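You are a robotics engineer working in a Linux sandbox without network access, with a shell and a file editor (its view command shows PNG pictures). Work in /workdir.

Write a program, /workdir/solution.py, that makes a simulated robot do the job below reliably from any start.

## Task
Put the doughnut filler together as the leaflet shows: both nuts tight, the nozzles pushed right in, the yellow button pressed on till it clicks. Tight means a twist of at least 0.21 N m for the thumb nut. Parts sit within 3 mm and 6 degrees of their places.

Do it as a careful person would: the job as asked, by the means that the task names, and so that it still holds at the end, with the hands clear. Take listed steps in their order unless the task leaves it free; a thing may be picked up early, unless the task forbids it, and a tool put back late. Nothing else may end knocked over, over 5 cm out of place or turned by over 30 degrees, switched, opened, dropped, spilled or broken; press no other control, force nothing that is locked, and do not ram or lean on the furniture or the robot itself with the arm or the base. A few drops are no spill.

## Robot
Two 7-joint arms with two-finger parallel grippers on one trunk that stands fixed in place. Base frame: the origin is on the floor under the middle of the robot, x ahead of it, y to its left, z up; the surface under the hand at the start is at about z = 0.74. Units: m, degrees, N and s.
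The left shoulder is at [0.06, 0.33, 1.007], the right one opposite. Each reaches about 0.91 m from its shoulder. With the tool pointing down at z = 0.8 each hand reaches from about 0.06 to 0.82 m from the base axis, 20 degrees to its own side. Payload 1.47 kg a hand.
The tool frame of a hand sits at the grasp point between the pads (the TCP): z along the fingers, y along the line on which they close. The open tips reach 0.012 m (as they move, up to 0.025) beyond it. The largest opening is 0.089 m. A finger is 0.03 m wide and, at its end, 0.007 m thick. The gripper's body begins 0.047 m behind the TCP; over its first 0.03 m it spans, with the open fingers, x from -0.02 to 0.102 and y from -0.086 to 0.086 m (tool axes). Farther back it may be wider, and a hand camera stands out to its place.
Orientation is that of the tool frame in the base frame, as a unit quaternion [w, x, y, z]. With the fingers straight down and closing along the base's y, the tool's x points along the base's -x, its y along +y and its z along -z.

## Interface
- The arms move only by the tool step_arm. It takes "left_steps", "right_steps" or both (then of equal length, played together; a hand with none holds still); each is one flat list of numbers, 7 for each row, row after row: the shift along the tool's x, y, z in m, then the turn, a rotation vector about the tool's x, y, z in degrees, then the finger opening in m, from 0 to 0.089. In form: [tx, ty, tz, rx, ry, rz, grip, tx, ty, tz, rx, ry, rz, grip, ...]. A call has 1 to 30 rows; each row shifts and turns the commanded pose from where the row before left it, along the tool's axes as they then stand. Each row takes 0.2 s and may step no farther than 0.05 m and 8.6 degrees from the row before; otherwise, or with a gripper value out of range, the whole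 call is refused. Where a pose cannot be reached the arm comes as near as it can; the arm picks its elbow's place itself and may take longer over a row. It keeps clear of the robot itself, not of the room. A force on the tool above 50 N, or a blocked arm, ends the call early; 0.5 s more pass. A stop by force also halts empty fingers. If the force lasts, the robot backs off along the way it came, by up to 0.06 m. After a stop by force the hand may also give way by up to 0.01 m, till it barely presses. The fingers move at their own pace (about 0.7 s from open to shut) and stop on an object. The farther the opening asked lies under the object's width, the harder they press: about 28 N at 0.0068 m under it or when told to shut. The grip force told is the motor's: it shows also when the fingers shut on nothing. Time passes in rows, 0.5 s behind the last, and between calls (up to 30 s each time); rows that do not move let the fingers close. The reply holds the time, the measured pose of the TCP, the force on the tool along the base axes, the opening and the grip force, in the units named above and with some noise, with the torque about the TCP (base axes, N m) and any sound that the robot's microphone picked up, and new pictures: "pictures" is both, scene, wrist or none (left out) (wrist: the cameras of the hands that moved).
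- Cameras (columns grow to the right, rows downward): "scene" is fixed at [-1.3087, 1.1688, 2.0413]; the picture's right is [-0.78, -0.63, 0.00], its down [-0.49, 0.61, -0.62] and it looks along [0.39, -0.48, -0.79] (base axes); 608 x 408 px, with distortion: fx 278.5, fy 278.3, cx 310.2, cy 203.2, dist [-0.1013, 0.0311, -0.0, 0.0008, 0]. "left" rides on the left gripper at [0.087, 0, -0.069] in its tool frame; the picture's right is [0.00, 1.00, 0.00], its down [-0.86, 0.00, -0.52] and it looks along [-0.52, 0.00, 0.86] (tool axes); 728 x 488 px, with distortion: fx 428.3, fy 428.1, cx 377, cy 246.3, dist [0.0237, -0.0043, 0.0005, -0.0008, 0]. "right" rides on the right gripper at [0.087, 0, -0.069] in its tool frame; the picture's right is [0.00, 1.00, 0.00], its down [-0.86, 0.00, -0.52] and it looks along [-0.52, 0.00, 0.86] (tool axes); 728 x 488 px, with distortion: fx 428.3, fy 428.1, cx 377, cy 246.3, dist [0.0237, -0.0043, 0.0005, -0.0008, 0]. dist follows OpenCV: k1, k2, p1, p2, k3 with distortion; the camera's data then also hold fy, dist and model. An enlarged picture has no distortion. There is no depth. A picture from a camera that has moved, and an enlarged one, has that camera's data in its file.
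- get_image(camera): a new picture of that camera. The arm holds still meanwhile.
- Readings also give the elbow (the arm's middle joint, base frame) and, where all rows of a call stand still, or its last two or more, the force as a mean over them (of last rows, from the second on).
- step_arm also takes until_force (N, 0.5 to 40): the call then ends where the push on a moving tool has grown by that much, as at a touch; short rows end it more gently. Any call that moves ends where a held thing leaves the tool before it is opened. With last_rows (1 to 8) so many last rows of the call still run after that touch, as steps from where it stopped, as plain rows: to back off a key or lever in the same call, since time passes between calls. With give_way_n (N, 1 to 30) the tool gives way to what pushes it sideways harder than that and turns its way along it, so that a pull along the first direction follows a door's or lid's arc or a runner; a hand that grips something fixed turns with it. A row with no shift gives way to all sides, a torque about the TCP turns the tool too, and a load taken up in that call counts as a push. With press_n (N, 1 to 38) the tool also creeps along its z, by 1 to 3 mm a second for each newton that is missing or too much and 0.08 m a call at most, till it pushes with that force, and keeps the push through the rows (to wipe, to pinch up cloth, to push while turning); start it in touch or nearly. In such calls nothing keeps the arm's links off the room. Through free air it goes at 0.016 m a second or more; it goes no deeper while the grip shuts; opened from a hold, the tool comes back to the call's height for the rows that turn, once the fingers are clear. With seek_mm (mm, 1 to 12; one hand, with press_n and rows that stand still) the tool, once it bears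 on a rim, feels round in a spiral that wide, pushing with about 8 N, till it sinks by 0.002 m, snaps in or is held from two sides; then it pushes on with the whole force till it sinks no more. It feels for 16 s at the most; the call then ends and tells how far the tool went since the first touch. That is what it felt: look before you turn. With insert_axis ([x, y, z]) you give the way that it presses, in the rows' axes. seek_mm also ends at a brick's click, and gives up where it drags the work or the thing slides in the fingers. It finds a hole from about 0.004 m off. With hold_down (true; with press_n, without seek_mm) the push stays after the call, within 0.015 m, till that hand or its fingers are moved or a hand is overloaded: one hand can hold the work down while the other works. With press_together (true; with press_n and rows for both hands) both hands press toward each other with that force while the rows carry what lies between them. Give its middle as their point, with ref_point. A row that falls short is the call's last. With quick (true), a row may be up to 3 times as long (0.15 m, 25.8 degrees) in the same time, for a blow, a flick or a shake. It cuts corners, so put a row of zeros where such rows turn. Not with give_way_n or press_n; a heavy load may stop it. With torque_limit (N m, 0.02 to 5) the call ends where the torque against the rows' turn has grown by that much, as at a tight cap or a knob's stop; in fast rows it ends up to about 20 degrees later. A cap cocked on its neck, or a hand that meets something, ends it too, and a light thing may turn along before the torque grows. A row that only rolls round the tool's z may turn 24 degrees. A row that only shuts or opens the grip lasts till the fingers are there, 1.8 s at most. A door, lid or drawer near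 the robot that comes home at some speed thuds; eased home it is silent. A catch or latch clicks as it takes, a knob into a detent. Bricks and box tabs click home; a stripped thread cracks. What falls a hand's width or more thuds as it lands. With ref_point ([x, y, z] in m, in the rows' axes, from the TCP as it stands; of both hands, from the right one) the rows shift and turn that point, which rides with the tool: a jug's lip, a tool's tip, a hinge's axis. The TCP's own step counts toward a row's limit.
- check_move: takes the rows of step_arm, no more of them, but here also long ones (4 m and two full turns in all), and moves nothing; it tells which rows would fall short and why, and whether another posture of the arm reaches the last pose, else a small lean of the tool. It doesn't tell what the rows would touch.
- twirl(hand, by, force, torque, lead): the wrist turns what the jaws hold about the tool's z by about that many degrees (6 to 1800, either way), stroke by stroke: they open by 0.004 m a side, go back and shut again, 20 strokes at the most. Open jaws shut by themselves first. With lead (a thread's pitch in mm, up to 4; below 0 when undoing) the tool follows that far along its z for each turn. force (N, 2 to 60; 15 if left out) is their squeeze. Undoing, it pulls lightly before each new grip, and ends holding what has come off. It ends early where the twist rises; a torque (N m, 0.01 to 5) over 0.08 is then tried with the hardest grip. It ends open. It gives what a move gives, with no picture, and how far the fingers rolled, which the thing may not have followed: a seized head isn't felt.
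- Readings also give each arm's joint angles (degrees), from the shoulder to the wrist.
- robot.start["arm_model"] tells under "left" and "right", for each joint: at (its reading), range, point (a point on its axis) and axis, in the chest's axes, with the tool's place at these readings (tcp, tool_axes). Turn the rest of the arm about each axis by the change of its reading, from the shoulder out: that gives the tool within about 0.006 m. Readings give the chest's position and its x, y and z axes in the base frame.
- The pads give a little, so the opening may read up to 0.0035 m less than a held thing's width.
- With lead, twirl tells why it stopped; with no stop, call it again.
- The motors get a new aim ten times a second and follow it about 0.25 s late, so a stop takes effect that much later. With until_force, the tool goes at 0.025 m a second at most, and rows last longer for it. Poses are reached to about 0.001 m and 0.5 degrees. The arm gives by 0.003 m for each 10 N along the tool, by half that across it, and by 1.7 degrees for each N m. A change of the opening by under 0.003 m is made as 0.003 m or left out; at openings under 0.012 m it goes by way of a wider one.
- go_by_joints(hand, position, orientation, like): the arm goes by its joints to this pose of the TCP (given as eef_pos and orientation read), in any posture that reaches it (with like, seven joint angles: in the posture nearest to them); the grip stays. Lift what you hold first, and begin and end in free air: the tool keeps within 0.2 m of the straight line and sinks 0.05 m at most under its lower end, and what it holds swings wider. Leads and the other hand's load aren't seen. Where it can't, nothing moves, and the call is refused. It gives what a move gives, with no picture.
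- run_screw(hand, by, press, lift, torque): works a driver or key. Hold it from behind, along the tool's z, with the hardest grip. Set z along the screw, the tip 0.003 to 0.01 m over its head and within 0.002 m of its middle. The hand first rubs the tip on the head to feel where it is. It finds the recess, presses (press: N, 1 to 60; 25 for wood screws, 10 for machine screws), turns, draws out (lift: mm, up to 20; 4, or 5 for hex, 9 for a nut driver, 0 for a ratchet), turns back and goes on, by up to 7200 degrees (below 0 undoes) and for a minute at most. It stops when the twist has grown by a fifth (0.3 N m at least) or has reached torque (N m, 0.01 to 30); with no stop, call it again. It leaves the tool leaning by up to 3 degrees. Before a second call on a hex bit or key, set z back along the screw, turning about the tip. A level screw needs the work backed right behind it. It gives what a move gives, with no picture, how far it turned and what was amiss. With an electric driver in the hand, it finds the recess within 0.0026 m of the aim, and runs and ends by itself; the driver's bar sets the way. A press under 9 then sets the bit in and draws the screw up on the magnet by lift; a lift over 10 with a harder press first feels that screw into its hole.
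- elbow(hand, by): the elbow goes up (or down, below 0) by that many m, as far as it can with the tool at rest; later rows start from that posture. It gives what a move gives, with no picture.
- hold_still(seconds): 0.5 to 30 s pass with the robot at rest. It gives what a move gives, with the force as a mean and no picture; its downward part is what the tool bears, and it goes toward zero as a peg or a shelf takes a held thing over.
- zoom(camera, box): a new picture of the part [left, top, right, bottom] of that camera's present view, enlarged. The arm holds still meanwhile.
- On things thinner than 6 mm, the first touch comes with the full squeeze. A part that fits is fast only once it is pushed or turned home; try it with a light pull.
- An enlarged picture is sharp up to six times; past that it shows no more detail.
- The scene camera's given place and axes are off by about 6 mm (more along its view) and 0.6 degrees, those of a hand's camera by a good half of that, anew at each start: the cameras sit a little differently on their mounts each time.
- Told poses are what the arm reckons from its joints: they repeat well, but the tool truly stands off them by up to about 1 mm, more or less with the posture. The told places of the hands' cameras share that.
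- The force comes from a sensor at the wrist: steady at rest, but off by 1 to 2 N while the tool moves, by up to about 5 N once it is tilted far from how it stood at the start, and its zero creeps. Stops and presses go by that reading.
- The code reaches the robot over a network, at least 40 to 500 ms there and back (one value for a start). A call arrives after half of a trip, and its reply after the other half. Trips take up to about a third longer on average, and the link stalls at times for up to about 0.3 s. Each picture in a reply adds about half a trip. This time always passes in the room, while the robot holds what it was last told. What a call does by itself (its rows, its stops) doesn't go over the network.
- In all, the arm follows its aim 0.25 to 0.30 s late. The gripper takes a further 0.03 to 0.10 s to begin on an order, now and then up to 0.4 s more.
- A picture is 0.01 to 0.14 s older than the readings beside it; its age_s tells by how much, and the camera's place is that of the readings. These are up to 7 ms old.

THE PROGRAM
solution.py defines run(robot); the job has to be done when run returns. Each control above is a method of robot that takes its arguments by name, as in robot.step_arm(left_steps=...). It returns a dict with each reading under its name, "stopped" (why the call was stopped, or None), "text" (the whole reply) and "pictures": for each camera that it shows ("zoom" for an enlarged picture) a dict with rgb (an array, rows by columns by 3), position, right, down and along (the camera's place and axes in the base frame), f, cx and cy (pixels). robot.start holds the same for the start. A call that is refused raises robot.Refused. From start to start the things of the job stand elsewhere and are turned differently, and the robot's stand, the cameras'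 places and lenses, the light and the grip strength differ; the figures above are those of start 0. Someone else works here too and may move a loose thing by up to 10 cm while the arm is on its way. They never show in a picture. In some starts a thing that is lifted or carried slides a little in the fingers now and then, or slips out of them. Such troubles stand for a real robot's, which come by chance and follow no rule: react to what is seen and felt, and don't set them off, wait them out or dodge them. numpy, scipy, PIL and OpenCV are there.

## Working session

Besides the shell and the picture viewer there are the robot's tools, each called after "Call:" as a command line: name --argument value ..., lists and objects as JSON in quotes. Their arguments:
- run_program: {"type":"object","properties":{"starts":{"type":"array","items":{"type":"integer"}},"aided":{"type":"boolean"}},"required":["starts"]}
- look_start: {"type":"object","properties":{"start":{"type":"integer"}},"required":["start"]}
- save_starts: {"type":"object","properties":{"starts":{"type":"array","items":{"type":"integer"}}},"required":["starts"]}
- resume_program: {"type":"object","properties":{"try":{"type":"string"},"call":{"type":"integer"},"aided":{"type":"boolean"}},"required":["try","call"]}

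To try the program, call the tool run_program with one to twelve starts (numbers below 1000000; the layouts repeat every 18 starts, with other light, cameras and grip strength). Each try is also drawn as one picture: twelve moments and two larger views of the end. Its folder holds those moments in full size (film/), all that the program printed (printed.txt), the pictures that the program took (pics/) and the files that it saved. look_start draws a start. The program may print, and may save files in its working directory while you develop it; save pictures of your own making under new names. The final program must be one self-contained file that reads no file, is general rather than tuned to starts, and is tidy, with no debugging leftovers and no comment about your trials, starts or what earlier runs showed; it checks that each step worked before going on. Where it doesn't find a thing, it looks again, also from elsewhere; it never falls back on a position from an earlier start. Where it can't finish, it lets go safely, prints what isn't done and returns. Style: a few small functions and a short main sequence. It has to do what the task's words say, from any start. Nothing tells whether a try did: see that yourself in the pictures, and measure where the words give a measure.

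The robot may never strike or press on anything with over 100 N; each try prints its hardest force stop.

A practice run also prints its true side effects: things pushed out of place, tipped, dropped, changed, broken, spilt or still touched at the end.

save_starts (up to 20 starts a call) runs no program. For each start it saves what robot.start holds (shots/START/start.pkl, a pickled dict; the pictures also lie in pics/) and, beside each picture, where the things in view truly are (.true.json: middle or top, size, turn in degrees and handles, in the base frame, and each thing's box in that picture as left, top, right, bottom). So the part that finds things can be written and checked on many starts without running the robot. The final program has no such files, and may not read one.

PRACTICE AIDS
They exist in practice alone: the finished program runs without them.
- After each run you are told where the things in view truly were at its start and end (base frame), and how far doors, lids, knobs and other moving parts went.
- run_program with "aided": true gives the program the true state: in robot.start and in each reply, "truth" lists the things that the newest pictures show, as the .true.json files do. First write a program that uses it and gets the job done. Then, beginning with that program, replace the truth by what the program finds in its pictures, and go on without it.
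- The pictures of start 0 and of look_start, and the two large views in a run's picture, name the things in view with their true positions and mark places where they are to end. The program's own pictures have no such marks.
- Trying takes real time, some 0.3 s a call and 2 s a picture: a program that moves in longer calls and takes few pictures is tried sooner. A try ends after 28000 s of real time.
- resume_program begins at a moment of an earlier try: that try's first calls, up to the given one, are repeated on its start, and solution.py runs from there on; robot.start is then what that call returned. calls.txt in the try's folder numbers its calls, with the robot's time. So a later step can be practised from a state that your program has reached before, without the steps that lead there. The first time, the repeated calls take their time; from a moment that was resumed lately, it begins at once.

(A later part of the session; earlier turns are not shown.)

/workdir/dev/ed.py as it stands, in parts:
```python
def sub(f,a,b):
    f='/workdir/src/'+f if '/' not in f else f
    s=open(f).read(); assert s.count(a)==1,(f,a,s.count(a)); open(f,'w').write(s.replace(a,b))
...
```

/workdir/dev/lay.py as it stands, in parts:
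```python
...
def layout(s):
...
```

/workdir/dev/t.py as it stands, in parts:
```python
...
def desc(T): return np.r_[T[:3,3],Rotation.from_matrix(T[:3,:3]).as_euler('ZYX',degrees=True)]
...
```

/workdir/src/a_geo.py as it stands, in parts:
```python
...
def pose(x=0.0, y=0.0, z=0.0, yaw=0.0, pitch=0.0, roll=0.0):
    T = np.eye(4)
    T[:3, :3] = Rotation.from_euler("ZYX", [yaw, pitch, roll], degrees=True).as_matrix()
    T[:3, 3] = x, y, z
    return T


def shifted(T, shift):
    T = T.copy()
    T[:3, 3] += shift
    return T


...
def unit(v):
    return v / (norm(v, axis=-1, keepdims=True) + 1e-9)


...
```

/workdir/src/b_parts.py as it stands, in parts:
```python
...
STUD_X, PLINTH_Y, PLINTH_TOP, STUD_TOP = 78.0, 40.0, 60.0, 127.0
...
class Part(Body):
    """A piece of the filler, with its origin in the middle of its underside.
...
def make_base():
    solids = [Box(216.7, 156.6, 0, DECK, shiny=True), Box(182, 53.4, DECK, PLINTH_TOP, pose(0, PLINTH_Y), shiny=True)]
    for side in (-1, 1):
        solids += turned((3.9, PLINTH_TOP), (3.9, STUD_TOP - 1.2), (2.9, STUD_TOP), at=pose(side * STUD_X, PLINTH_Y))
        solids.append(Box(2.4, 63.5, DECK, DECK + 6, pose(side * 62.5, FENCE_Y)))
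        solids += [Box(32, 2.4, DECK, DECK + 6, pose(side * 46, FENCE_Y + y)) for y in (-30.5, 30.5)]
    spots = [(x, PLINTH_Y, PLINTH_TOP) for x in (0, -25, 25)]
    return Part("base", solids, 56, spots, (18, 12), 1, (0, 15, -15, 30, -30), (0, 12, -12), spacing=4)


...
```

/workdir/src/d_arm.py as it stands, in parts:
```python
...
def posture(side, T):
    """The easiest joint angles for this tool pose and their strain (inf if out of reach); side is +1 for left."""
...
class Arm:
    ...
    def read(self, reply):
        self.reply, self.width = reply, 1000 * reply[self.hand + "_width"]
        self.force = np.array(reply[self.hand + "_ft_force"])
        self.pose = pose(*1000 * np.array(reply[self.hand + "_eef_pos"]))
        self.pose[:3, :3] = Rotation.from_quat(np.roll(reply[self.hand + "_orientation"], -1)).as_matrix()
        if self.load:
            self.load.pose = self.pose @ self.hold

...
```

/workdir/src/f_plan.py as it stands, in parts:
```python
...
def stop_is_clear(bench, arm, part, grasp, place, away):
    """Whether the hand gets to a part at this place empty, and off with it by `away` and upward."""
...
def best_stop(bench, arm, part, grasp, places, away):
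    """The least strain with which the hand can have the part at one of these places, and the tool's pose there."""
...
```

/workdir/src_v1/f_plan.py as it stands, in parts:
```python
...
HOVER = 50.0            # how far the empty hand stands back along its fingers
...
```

```bash
cd /workdir && cat src/g_task.py src/z_dev.py dev/r2.py dev/mk.py dev/t.py dev/lay.py dev/pr.sh
```

```text
# ---------------------------------------------------------------- handling

SIDEWAYS = np.array([0, 1.5, 0, 0, 0, 1.0])     # how closing fingers shift a part, in the tool frame
SLIDING = np.array([3, 0.3, 3, 0.3, 4, 0.3])    # how it can slide between them
CLOSE = np.array([1.5, 1.5, 0.5, 0, 0, 0.5])


def take(bench, part, plan):
    """Hovers over a part, makes sure of where it is, and grips it."""
    arm, expected = plan.arm, part.pose
    arm.opening = opening_for(part)
    bench.travel(arm, expected @ plan.grasp @ pose(z=-HOVER))
    turn = 4 if part.name.startswith("nut") else part.ways <= 2 or expected[2, 2] < 0.99
    view = arm.look()
    quality = fit([part], [view], FLAT * [1, 1, 1, 1, 1, turn], bench.things())
    note("pick", part.name, arm.hand, "lean %.0f" % np.degrees(np.arccos(-arm.pose[2, 2].clip(-1, 1))), "view", view.index, "q %.2f" % quality, "moved", desc(inv(expected) @ part.pose))  #DEV
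    if quality < 0.3:
        part.pose = expected
        raise Setback(f"the {part.name} is not where it was")
    T = part.pose @ plan.grasp
    arm.go(T @ pose(z=-30))
    arm.feel(T, 5, 8)
    if arm.off(T) > 3:
        note("  met", arm.reply["stopped"], desc(inv(T) @ arm.pose))  #DEV
        raise Setback(f"the fingers met something on the way to the {part.name}")
    arm.grip(part.width - 8)
    note("  gripped", arm.width, arm.reply[arm.hand + "_grasp_force"], "force", arm.force, "off", desc(inv(T) @ arm.pose))  #DEV
    if not arm.grips(part) or arm.width > part.width + 8:
        raise Setback(f"the {part.name} is not between the fingers")
    arm.load, arm.hold = part, inv(arm.pose) @ part.pose


def pick_up(bench, part, plan):
    take(bench, part, plan)
    arm = plan.arm
    view = arm.look()
    before = arm.hold  #DEV
    fit([part], [view], SIDEWAYS, frame=arm.pose, held=True)
    arm.hold = inv(arm.pose) @ part.pose
    quality = fit([part], [view], SLIDING / 2, frame=arm.pose, held=True)
    arm.seen = inv(arm.pose) @ part.pose
    note("  held view", view.index, "q %.2f" % quality, "side", desc(arm.hold @ inv(before)), "seen", desc(arm.seen @ inv(arm.hold)))  #DEV
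    arm.go(shifted(arm.aim, 30 * UP), 10)
    note("  lifted", arm.width, "force", arm.force)  #DEV


def check_hold(arm, view):
    """Allows for the held part having slid in the fingers."""
    part = arm.load
    part.pose = arm.pose @ arm.seen
    unmoved = fit([part], [view], np.full(6, 0.02), frame=arm.pose, held=True)
    quality = fit([part], [view], SLIDING, frame=arm.pose, held=True)
    seen = inv(arm.pose) @ part.pose
    slid = norm(carry(seen, part.hull) - carry(arm.seen, part.hull), axis=1).max()
    note("  hold view", view.index, "q %.2f %.2f" % (unmoved, quality), "slid %.1f" % slid, desc(seen @ inv(arm.seen)))  #DEV
    if quality > unmoved + 0.15 and slid > 1.5:
        arm.hold, arm.seen = seen @ inv(arm.seen) @ arm.hold, seen
    part.pose = arm.pose @ arm.hold


def line_up(bench, arm, step, way):
    """Brings the held part before its seat and looks at both; returns the tool pose that seats it."""
    def over():
        return shifted(seat_of(bench, step) @ way @ inv(arm.hold), approach_of(bench, step))

    before = seat_of(bench, step)  #DEV
    for _ in range(3):
        bench.carry_over(arm, over())
        views, known = [arm.look()], [body.pose for body in bench.machine]
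        quality = fit(bench.machine, views, CLOSE)
        note("  aloft view", views[0].index, "q %.2f" % quality, "moved", desc(inv(before) @ seat_of(bench, step)))  #DEV
        if quality > 0.25:
            break
        find(bench, bench.machine[0])
    check_hold(arm, views[0])
    arm.go(over(), 20)
    views.append(arm.look())
    quality = fit(bench.machine, views, CLOSE)
    note("  machine view", views[1].index, "q %.2f" % quality, "moved", desc(inv(before) @ seat_of(bench, step)))  #DEV
    quality = fit([bench.parts[step.host]], views, np.array([0.7, 0.7, 0, 0, 0, 0.3]), bench.machine)
    note("  host q %.2f" % quality, "moved", desc(inv(before) @ seat_of(bench, step)))  #DEV
    check_hold(arm, views[1])
    return seat_of(bench, step) @ way @ inv(arm.hold)


def short_of(arm, home, axis):
    return (arm.pose - home)[:3, 3] @ axis


def seek(arm, axis, force):
    """Feels round on a rim for the opening, and presses the held part into it."""
    arm.play(np.zeros((2, 6)), press_n=force, seek_mm=4, insert_axis=(-axis @ arm.pose[:3, :3]).tolist())
    note("  sought", [line[-40:] for line in arm.reply["text"].splitlines() if "first touch" in line], (arm.reply["stopped"] or "")[27:110], [line for line in arm.reply["text"].splitlines() if "sound" in line or "click" in line])  #DEV


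def waggle(arm, axis):
    """Turns a long part to and fro under a light push, for when only one of its ends has gone in."""
    along = -axis @ arm.pose[:3, :3]
    turns = np.diff(np.r_[0, np.sin(np.arange(1, 17) * np.pi / 4) * np.linspace(0.5, 1.5, 16)])
    arm.play([np.r_[0, 0, 0, turn * along] for turn in turns], press_n=5, insert_axis=along.tolist())


def insert(arm, step, home, axis, enough):
    """Slides the held part on till it is at most `enough` short of home."""
    def state(what):  #DEV
        note("  " + what, bool(arm.reply["stopped"]), "short %.1f" % short_of(arm, home, axis), "off", desc(inv(home) @ arm.pose), arm.force, arm.reply[arm.hand + "_moment"])  #DEV
    error = np.eye(4)  #DEV
    if INJECT and arm.load.ways <= 2:  #DEV
        a = np.random.uniform(0, 7); error = pose(1.2 * np.cos(a), 1.2 * np.sin(a), 0, np.random.choice([-0.3, 0.3])); note("  injected", desc(error))  #DEV
    true_home, home0 = home, home @ error  #DEV
    arm.go(shifted(home0, axis * (step.travel - step.drop + 3)), 10)
    for _ in range(4):
        arm.feel(shifted(arm.aim, -axis * (short_of(arm, home, axis) + 1.5)), 2.5, 5)
        state("lowered")  #DEV
        if short_of(arm, home, axis) < enough:
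            return
        seek(arm, axis, 6 if arm.load.ways <= 2 else 10)
        state("after seek")  #DEV
        if arm.load.ways <= 2 and short_of(arm, home, axis) > enough:
            waggle(arm, axis)
            state("waggled")  #DEV
        if short_of(arm, home, axis) < enough:
            return
    if not LENIENT:  #DEV
        raise Setback(f"the {arm.load.name} does not go on")


def push_home(arm, home, axis):
    for force in (8, 12, 16, 20, 25, 30, 36):
        arm.feel(shifted(arm.aim, -axis * (short_of(arm, home, axis) + 1 + force / 3)), 1.5, force)
        note("  pushed", force, odd(arm)[:150], "short %.1f" % short_of(arm, home, axis), "off", desc(inv(home) @ arm.pose), arm.force)  #DEV
        if short_of(arm, home, axis) < 0.5:
            break


def release(arm):
    part, arm.load = arm.load, None
    arm.grip(opening_for(part))
    arm.go(arm.aim @ pose(z=-HOVER), 17)


def screw_down(bench, arm, step):
    """Turns a nut that sits on its stud till it is tight."""
    nut, seat = arm.load, seat_of(bench, step)
    if arm.pose[2, 2] > -0.999:
        release(arm)
        plan = plan_step(bench, step, upright=True)
        if plan is None:
            raise Setback(f"no hand can turn the {nut.name}")
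        take(bench, nut, plan)
        arm = plan.arm
    for _ in range(5):
        arm.call("twirl", hand=arm.hand, by=1440, force=20, torque=0.3, lead=1.25)
        note("  twirled", odd(arm), "nut", desc(inv(seat) @ nut.pose), arm.width, arm.force)  #DEV
        if arm.reply["stopped"]:
            break
    return arm


def check_seat(bench, arm, step):
    """Looks whether the part that the hand has just left sits in its place."""
    part, view = bench.parts[step.part], arm.look()
    way = pose(yaw=np.degrees(np.arctan2(*(inv(seat_of(bench, step)) @ part.pose)[1::-1, 0])))
    way = way if part.ways > 2 else pose(yaw=180 * (way[0, 0] < 0))
    part.pose = seat = seat_of(bench, step) @ way
    fit(bench.machine, [view], FLAT, [part])
    part.pose = before = seat_of(bench, step) @ way
    quality = fit([part], [view], np.array([0.5, 0.5, 4, 1.5, 1.5, 15 if "nut" in part.name else 0.5]), bench.machine, frame=part.pose)
    note("  placed view", view.index, "q %.2f" % quality, "machine", desc(inv(seat) @ before)[:4], "part", desc(inv(before) @ part.pose))  #DEV
    part.pose = before
    fit([part], [view], np.array([0.7, 0.7, 0, 0, 0, 0.3]), bench.machine)
    bench.machine.append(part)


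def set_down(arm):
    """Lowers the held part till it rests on something, and lets go of it."""
    height = carry(arm.load.pose, arm.load.hull)[:, 2].min() - TABLE
    arm.feel(shifted(arm.aim, -UP * (height + 3)), 5, 5)
    release(arm)


def relay(bench, step):
    part, plan = bench.parts[step.part], plan_relay(bench, step)
    note("relay to", desc(plan.target))  #DEV
    pick_up(bench, part, plan)
    over = shifted(plan.target @ inv(plan.arm.hold), 12 * UP)
    bench.carry_over(plan.arm, over)
    plan.arm.go(over, 20)
    set_down(plan.arm)
    find(bench, part)


def fit_part(bench, step):
    part = bench.parts[step.part]
    for _ in range(3):
        plan = plan_step(bench, step)
        if plan:
            break
        relay(bench, step)
    else:
        raise Setback(f"no hand can bring the {part.name} to its place")
    arm, way = plan.arm, inv(seat_of(bench, step)) @ plan.target
    pick_up(bench, part, plan)
    home, axis = line_up(bench, arm, step, way), seat_of(bench, step)[:3, 2]
    if part.name.startswith("nut"):
        insert(arm, step, home, axis, 12.5)
        arm = screw_down(bench, arm, step)
    elif part.name.startswith(("nozzle", "button")):
        insert(arm, step, home, axis, step.travel - 3)
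        push_home(arm, home, axis)
    else:
        insert(arm, step, home, axis, 1.5)
    release(arm)
    check_seat(bench, arm, step)


def let_go(bench):
    """Frees both hands, whatever they were doing, and lifts them clear."""
    for arm in bench.arms:
        with contextlib.suppress(Setback):
            if arm.load:
                set_down(arm)
        with contextlib.suppress(Setback):
            if arm.pose[2, 3] < bench.ceiling() + CARRY_MARGIN:
                arm.load, arm.opening = None, min(max(arm.opening, arm.width + 8), WIDE)
                arm.go(arm.aim @ pose(z=-HOVER), 17)
            bench.rise(arm)


def attempt(bench, part, action, tries=4):
    """Does something with a part; after a setback, lets go, finds the part anew and tries again."""
    for count in range(tries):
        try:
            if count:
                find(bench, part)
            return action()
        except Setback as setback:
            print(f"{part.name}: {setback}")
            note("  SETBACK", desc(part.pose))  #DEV
            let_go(bench)
    raise Setback(f"the {part.name} could not be dealt with")


def bring_base_near(bench):
    """Slides the base toward the robot by its plinth, if it stands too far off to be worked on."""
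    base, front = bench.machine[0], -unit(sum(board.pose[:3, 1] for board in bench.boards))
    room = min((board.pose - base.pose)[:3, 3] @ front for board in bench.boards) + 105
    counts = {}
    for distance in np.arange(0, max(room, 1), 20):
        counts[distance] = steps_out_of_reach(bench, shifted(base.pose, front * distance))
        if counts[distance] == 0:
            break
    distance = min(counts, key=counts.get)
    note("pull", distance, "room", room, counts)  #DEV
    if distance > 0:
        target = shifted(base.pose, front * min(distance + 15, room))
        plan = plan_move(bench, base, [target], 30 * UP)
        if plan is None:
            raise Setback("no hand can pull the base nearer")
        take(bench, base, plan)
        plan.arm.follow(plan.arm.path(target @ plan.grasp, 6))
        note("  pulled", plan.arm.reply["stopped"], plan.arm.force, plan.arm.width, desc(inv(target) @ base.pose))  #DEV
        release(plan.arm)
        find(bench, base)


# ---- dev only
import pickle, time, traceback
np.set_printoptions(precision=2, suppress=True, linewidth=200)
LOG = []
def desc(T):
    import warnings; warnings.simplefilter('ignore')
    return np.r_[T[:3, 3], Rotation.from_matrix(T[:3, :3]).as_euler('ZYX', degrees=True)]
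_look = Arm.look
def look(self):
    v = _look(self)
    pic = dict(self.reply['pictures'][self.hand]); pic['rgb'] = None
    LOG.append(dict(hand=self.hand, pic=pic, pose=self.pose, width=self.width, mount=self.mount.copy(), t=self.reply['time_s'],
                    load=self.load and self.load.name, hold=self.hold, seen=self.seen, truth=self.reply.get('truth'),
                    poses={n: p.pose for n, p in BENCH[0].parts.items()}, boards=[b.pose for b in BENCH[0].boards], machine=[p.name for p in BENCH[0].machine]))
    v.index = len(LOG) - 1
    return v
def odd(arm):
    return ' | '.join(l for l in arm.reply['text'].splitlines() if not l.startswith(('left_', 'right_', 'chest', 'time_s')) and 'joints allow' not in l)
Arm.look = look
BENCH = []
_init = Bench.__init__
def init(self, robot): _init(self, robot); BENCH[:] = [self]
Bench.__init__ = init
def save_log(): pickle.dump(LOG, open('log.pkl', 'wb'))
def note(*a): print('[%d %.0fs]' % (CALLS[0], NOW[0]), *a, flush=True)
CALLS, NOW, CKPT = [0], [0.0], {}
class Counted:
    def __init__(s, robot): s._r = robot; s.start = robot.start; s.Refused = robot.Refused
    def __getattr__(s, n):
        f = getattr(s._r, n)
        def g(**k):
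            CALLS[0] += 1
            r = f(**k); NOW[0] = r.get('time_s', NOW[0])
            if 'left_eef_pos' in r: s.last = CALLS[0]
            return r
        return g
def checkpoint(bench, name):
    CKPT[name] = dict(call=CALLS[0], poses={n: p.pose for n, p in bench.parts.items()}, boards=[b.pose for b in bench.boards],
                      machine=[p.name for p in bench.machine], arms=[(a.mount.copy(), a.opening, a.load and a.load.name, a.hold) for a in bench.arms])
    pickle.dump(CKPT, open('ckpt.pkl', 'wb')); save_log(); note('==', name, time.strftime('%H:%M:%S'), 'cpu %.0f' % time.process_time())
def restore(bench, c):
    CALLS[0] = c['call']
    for n, T in c['poses'].items(): bench.parts[n].pose = T
    for b, T in zip(bench.boards, c['boards']): b.pose = T
    bench.machine = [bench.parts[n] for n in c['machine']]
    for a, (m, o, l, h) in zip(bench.arms, c['arms']): a.mount[:] = m; a.opening = o; a.load = l and bench.parts[l]; a.hold = h
RESUME = None
RESUME=None; INJECT=True; LENIENT=True
def run(robot):
    bench=Bench(Counted(robot))
    try:
        if RESUME: restore(bench,RESUME)
        else:
            survey(bench)
            for a in bench.arms: note(a.hand,a.mount)
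            note('base',desc(bench.parts['base'].pose))
            checkpoint(bench,'survey')
            attempt(bench,bench.machine[0],lambda: bring_base_near(bench))
        for step in STEPS[:UPTO]:
            part=bench.parts[step.part]
            if part in bench.machine: continue
            checkpoint(bench,step.part)
            try: attempt(bench,part,lambda: fit_part(bench,step),3)
            except Setback as e:
                note('GAVE UP',e)
                if step.part in('block','sleeve','plunger','hopper'): break
        checkpoint(bench,'end')
    except Exception as e: traceback.print_exc(); note('CRASH',e)
    finally:
        save_log()
        try:
            let_go(bench)
            bench.look_at(min(bench.arms,key=lambda a:norm(shoulder(a.side)-bench.machine[0].centre())),bench.machine[0].centre(),(-90,0,90),1000); save_log()
        except Exception: traceback.print_exc()
# usage: mk.py driver [UPTO] [run ckptname]
import sys,glob,pickle,base64,subprocess
src=''.join(open(f).read() for f in sorted(glob.glob('/workdir/src/[a-y]_*.py')))
if sys.argv[1]=='final':
    src=''.join(l for l in src.splitlines(True) if not l.rstrip().endswith('#DEV'))
else:
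    src+=open('/workdir/src/z_dev.py').read()+open(f'/workdir/dev/{sys.argv[1]}.py').read()
    src+=f"\nUPTO={sys.argv[2] if len(sys.argv)>2 else 99}\n"
    if len(sys.argv)>3:
        c=pickle.load(open(glob.glob(f'/workdir/runs/{sys.argv[3]}*/ckpt.pkl')[0],'rb'))[sys.argv[4]]
        src+=f"import base64\nRESUME=pickle.loads(base64.b64decode({base64.b64encode(pickle.dumps(c))!r}))\n"
        print('resume at call',c['call'])
open('/workdir/solution.py','w').write(src)
subprocess.run(['python3','-c','import solution'],cwd='/workdir')
import pickle,time,json,glob,sys,warnings
warnings.simplefilter('ignore')
for f in sorted(glob.glob('/workdir/src/[a-y]_*.py')): exec(open(f).read())
def note(*a): print(*a)
np.set_printoptions(precision=2,suppress=True,linewidth=200)
def desc(T): return np.r_[T[:3,3],Rotation.from_matrix(T[:3,:3]).as_euler('ZYX',degrees=True)]
def overlay(view,bodies,sc=2,crop=False,masked=True,others=None):
    im=cv2.resize(view.rgb[:,:,::-1],None,fx=sc,fy=sc,interpolation=cv2.INTER_CUBIC); U=[]
    cs,_=cv2.findContours(cv2.resize(view.open,None,fx=sc,fy=sc,interpolation=cv2.INTER_NEAREST),cv2.RETR_LIST,cv2.CHAIN_APPROX_SIMPLE); cv2.drawContours(im,cs,-1,(255,0,255),1)
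    for b in bodies:
        P,m,E=view.probe(b,others or bodies,not masked); miss=np.where(E[:,np.abs(OFFSETS)<0.9].max(1,initial=0)>0.3,0,9)
        for u,d in zip(view.project(P)*sc+(sc-1)/2,miss):
            cv2.circle(im,tuple(int(a) for a in np.round(u)),1 if sc<4 else 2,(0,255,0) if abs(d)<0.9 else (0,0,255),-1); U.append(u)
    if crop and U:
        U=np.array(U); a=np.maximum(U.min(0)-15*sc,0).astype(int); b=(U.max(0)+15*sc).astype(int); im=im[a[1]:b[1],a[0]:b[0]]
    return im[::-1,::-1]
def tile(ims,cols,W=880,H=590,out='/workdir/dev/a.png'):
    o=[]
    for im in ims:
        k=min(W/im.shape[1],H/im.shape[0]); im=cv2.resize(im,(int(im.shape[1]*k),int(im.shape[0]*k)),interpolation=cv2.INTER_AREA); c=np.zeros((H,W,3),np.uint8); c[:im.shape[0],:im.shape[1]]=im; o.append(c)
    while len(o)%cols: o.append(o[0]*0)
    cv2.imwrite(out,np.vstack([np.hstack(o[i:i+cols]) for i in range(0,len(o),cols)]))
PARTS=make_parts()
def mkview(e,mount=None):
    pic=dict(e['pic']); pic['rgb']=cv2.imread(e['file'])[:,:,::-1] if pic['rgb'] is None else cv2.imdecode(pic['rgb'],1)
    bl=[carry(e['pose']@s.at,s.edges(4.0)[:,:3]) for s in gripper_solids(e['width'])[:8]]
    if e['load']: bl.append(carry(e['pose']@e['hold'],PARTS[e['load']].hull))
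    return View(pic,e['mount'].copy() if mount is None else mount,bl)
def loadlog(run):
    d=glob.glob(f'/workdir/runs/{run}/')[0]; L=pickle.load(open(d+'log.pkl','rb'))
    for e,f in zip(L,sorted([f for f in glob.glob(d+'pics/*.png') if '/000_' not in f],key=lambda f:int(f.split('/')[-1].split('_')[0]))): e['file']=f
    return L
class FakeRobot:
    start=pickle.load(open('/workdir/shots/0/start.pkl','rb'))
def replay_survey(run):
    L=loadlog(run); bench=Bench(FakeRobot); A={a.hand:a for a in bench.arms}
    V={a:[mkview(e,a.mount) for e in L if e['boards'][0] is None and e['hand']==a.hand] for a in bench.arms}
    read_survey(bench,V)
    return L,bench,V
def scene_of(e):
    B=[]
    for n,T in e['poses'].items():
        if T is not None: PARTS[n].pose=T; B.append(PARTS[n])
    return B
def show(run,idx,cols=3,W=660,H=443,names=None,sc=2,crop=False,nxt=1):
    L=loadlog(run); ims=[]
    for i in idx:
        e=L[i]; v=mkview(e); later=L[min(i+nxt,len(L)-1)]
        B=scene_of(later)
        if e['load']: PARTS[e['load']].pose=e['pose']@(later['hold'] if later['load']==e['load'] else e['hold'])
        im=overlay(v,[b for b in B if names is None or b.name in names],sc,crop,others=B).copy()
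        cv2.putText(im,str(i),(10,50),0,1.6,(0,255,255),3); ims.append(im)
    tile(ims,cols,W,H)
def show2(run,items,cols=3,W=620,H=520,sc=4,nxt=1):
    """items: (index, names); held parts are drawn unmasked"""
    L=loadlog(run); ims=[]
    for i,names in items:
        e=L[i]; v=mkview(e); later=L[min(i+nxt,len(L)-1)]; B=scene_of(later if nxt else e)
        held=e['load'] in names
        if e['load']: PARTS[e['load']].pose=e['pose']@e['hold']
        im=overlay(v,[b for b in B if b.name in names],sc,True,masked=not held,others=B).copy()
        k=min(W/im.shape[1],H/im.shape[0]); cv2.putText(im,str(i),(10,int(30/k)),0,1/k,(0,255,255),int(2/k)+1); ims.append(im)
    tile(ims,cols,W,H)
exec(open('/workdir/dev/t.py').read())
def layout(s):
    th={}
    for f in glob.glob(f'/workdir/shots/{s}/pics/*.true.json'):
        for t in json.load(open(f))['things']: th[t['name']]=t
    bench=Bench(FakeRobot)
    def P(n): t=th[n]; return pose(t['centre'][0]*1000,t['centre'][1]*1000,t['foot_top_z'][0]*1000,t['yaw'])
    bench.parts['base'].pose=P('doughnut filler base')
    bench.boards[0].pose=P('pump block')@inv(RESTS[0]['block'])
    for n,k in (('drip pan','pan'),('hopper lid','lid'),('plunger button','button')):
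        if n in th: bench.boards[1].pose=P(n)@inv(RESTS[1][k]); break
    for b,r in zip(bench.boards,RESTS):
        for n,T in r.items(): bench.parts[n].pose=b.pose@T
    bench.keep_out.append(Body([Box(600, 10, 0, 310)], bench.boards[0].pose @ pose(20, 200, roll=-25)))
    return bench,th
def lean(T): return round(np.degrees(np.arccos(np.clip(-T[2,2],-1,1))))
def plans(bench):
    out=[]; keep={n:p.pose for n,p in bench.parts.items()}
    for st in STEPS:
        part=bench.parts[st.part]; p=plan_step(bench,st)
        out.append(f"{st.part[:4]}{st.part[-1] if st.part[-1] in '12' else ''}:"+(f"{p.arm.hand[0]}{lean(part.pose@p.grasp)}/{lean(p.target@p.grasp)}({p.cost:.1f})" if p else 'NONE'))
        part.pose=seat_of(bench,st)
    for n,T in keep.items(): bench.parts[n].pose=T
    return ' '.join(out)
if __name__=='__main__':
  print({n:len(p.grasps) for n,p in PARTS.items()})
  for s in map(int,sys.argv[1:]):
    bench,th=layout(s); t=time.time()
    print(s,desc(bench.parts['base'].pose)[[0,1,3]].round(),plans(bench),round(time.time()-t),flush=True)
#!/bin/bash
# short form of a run's prints
grep -vE '^(left|right|chest)[_ ]|^time_s' /workdir/runs/$1*/printed.txt | sed -E 's/; the commanded pose[^s]*(still|as far along as the tool got|is now the measured one)?//; s/the force on the tool changed by as much as was asked/FORCE/; s/ now lies on the row.s line, as far along as the tool got//' | cut -c1-${2:-220}
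```

```bash
cd /workdir && cat dev/x1.py && cat > dev/x3.py <<'E'
exec(open('/workdir/dev/lay.py').read().split("if __name__")[0])
bench,th=layout(5)
base=bench.parts['base']; front=-unit(sum(b.pose[:3,1] for b in bench.boards))
print(desc(base.pose),front,len(base.grasps))
for cost,g in base.grasps:
  for arm in bench.arms:
    T=base.pose@g
    s=posture(arm.side,T)[1]
    if s<np.inf:
        print(arm.hand,'%.1f'%cost,desc(g),'%.1f'%s,[round(posture(arm.side,U)[1],1) for U in (T@pose(z=-HOVER),shifted(T,30*UP))],stop_is_clear(bench,arm,base,g,base.pose,30*UP), best_stop(bench,arm,base,g,[shifted(base.pose,front*75)],30*UP)[0])
E
python3 dev/x3.py
```

```text
__name__='x'; exec(open('/workdir/dev/lay.py').read())
import sys
for s in map(int,sys.argv[1:]):
    bench,th=layout(s); base=bench.parts['base']; start=base.pose; front=-unit(sum(board.pose[:3, 1] for board in bench.boards))
    room = min((board.pose - base.pose)[:3, 3] @ front for board in bench.boards) + 105
    for d in np.arange(0,room,20):
        t=time.time(); c=steps_out_of_reach(bench,shifted(start,front*d)); print(s,d,c,round(time.time()-t),flush=True)
        if c==0: break
    target=shifted(start,front*min(d+15,room)); p=plan_move(bench,base,[target],30*UP); print(p and (p.cost,p.arm.hand,desc(p.grasp)))
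    base.pose=target; print(plans(bench))
[ 695.   76.  740. -104.    0.    0.] [-1.    0.03 -0.  ] 16
left 1.8 [-25.94  40.    63.49  -0.   -15.   180.  ] 1.9 [np.float64(inf), np.float64(inf)] True 0.15682383874676997
left 2.0 [-27.49  40.    69.29  -0.   -15.   180.  ] 2.0 [np.float64(inf), np.float64(inf)] True 0.15680647482106835
```

```bash
cd /workdir && python3 - <<'E'
exec(open('/workdir/dev/ed.py').read())
sub('b_parts.py','''    spots = [(x, PLINTH_Y, PLINTH_TOP) for x in (0, -25, 25)]
    return Part("base", solids, 56, spots, (18, 12), 1, (0, 15, -15, 30, -30), (0, 12, -12), spacing=4)''','''    spots = [(x, PLINTH_Y, PLINTH_TOP - 10) for x in (0, -25, 25)]
    return Part("base", solids, 56, spots, (10, 5), 1, (0, 15, -15, 30, -30), (0, 6, -6, 12, -12), spacing=4)''')
E
cat dev/ed.py; nproc; (python3 dev/x1.py 5 > dev/o1.txt &  python3 dev/x1.py 7 8 > dev/o2.txt; wait); cat dev/o1.txt dev/o2.txt
```

```text
def sub(f,a,b):
    f='/workdir/src/'+f if '/' not in f else f
    s=open(f).read(); assert s.count(a)==1,(f,a,s.count(a)); open(f,'w').write(s.replace(a,b))
def cut(f,a,b,new):
    f='/workdir/src/'+f
    s=open(f).read(); i=s.index(a); j=s.index(b,i) if b else len(s); open(f,'w').write(s[:i]+new+s[j:])
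2
5 0.0 5 21
5 20.0 2 18
5 40.0 1 12
5 60.0 0 10
(np.float64(0.7848030971914396), 'left', array([  -0.  ,   36.55,   66.25, -180.  ,    0.  ,  168.  ]))
pan:r0/0(0.0) bloc:l0/0(0.0) valv:r15/15(1.4) slee:r0/0(0.6) gask:l0/0(0.0) plat:l0/0(0.0) nut 1:l15/15(0.7) nut 2:r0/0(0.0) nozz1:l15/0(1.2) nozz2:l30/0(1.4) plun:r15/15(0.7) butt:r15/15(0.7) hopp:r15/15(1.6) lid:r30/30(1.8)
7 0.0 5 18
7 20.0 2 19
7 40.0 1 9
7 60.0 0 5
(np.float64(0.7828749929127905), 'left', array([   0.  ,   36.55,   66.25, -180.  ,    0.  ,  168.  ]))
pan:r0/0(0.0) bloc:l0/0(1.1) valv:r15/15(1.3) slee:r0/0(0.0) gask:l0/0(0.0) plat:l0/0(0.0) nut 1:l15/15(0.7) nut 2:r0/0(0.0) nozz1:l30/0(1.4) nozz2:l30/0(1.4) plun:r0/0(0.0) butt:r0/0(0.4) hopp:r15/15(0.8) lid:r30/30(1.8)
8 0.0 1 16
8 20.0 1 6
8 40.0 0 6
(np.float64(0.8300058886377177), 'left', array([  0.  ,  43.45,  66.25,  -0.  ,   0.  , 168.  ]))
pan:r0/0(0.0) bloc:l0/0(0.0) valv:r15/15(1.3) slee:r15/15(0.9) gask:l0/0(0.0) plat:l0/0(0.0) nut 1:r15/15(0.7) nut 2:r15/15(0.7) nozz1:l30/0(1.4) nozz2:l30/0(1.4) plun:r15/15(0.7) butt:r15/15(0.7) hopp:r15/15(0.7) lid:r15/15(1.3)
```

```bash
cd /workdir && python3 dev/mk.py r2
```

```text
(no output)
```

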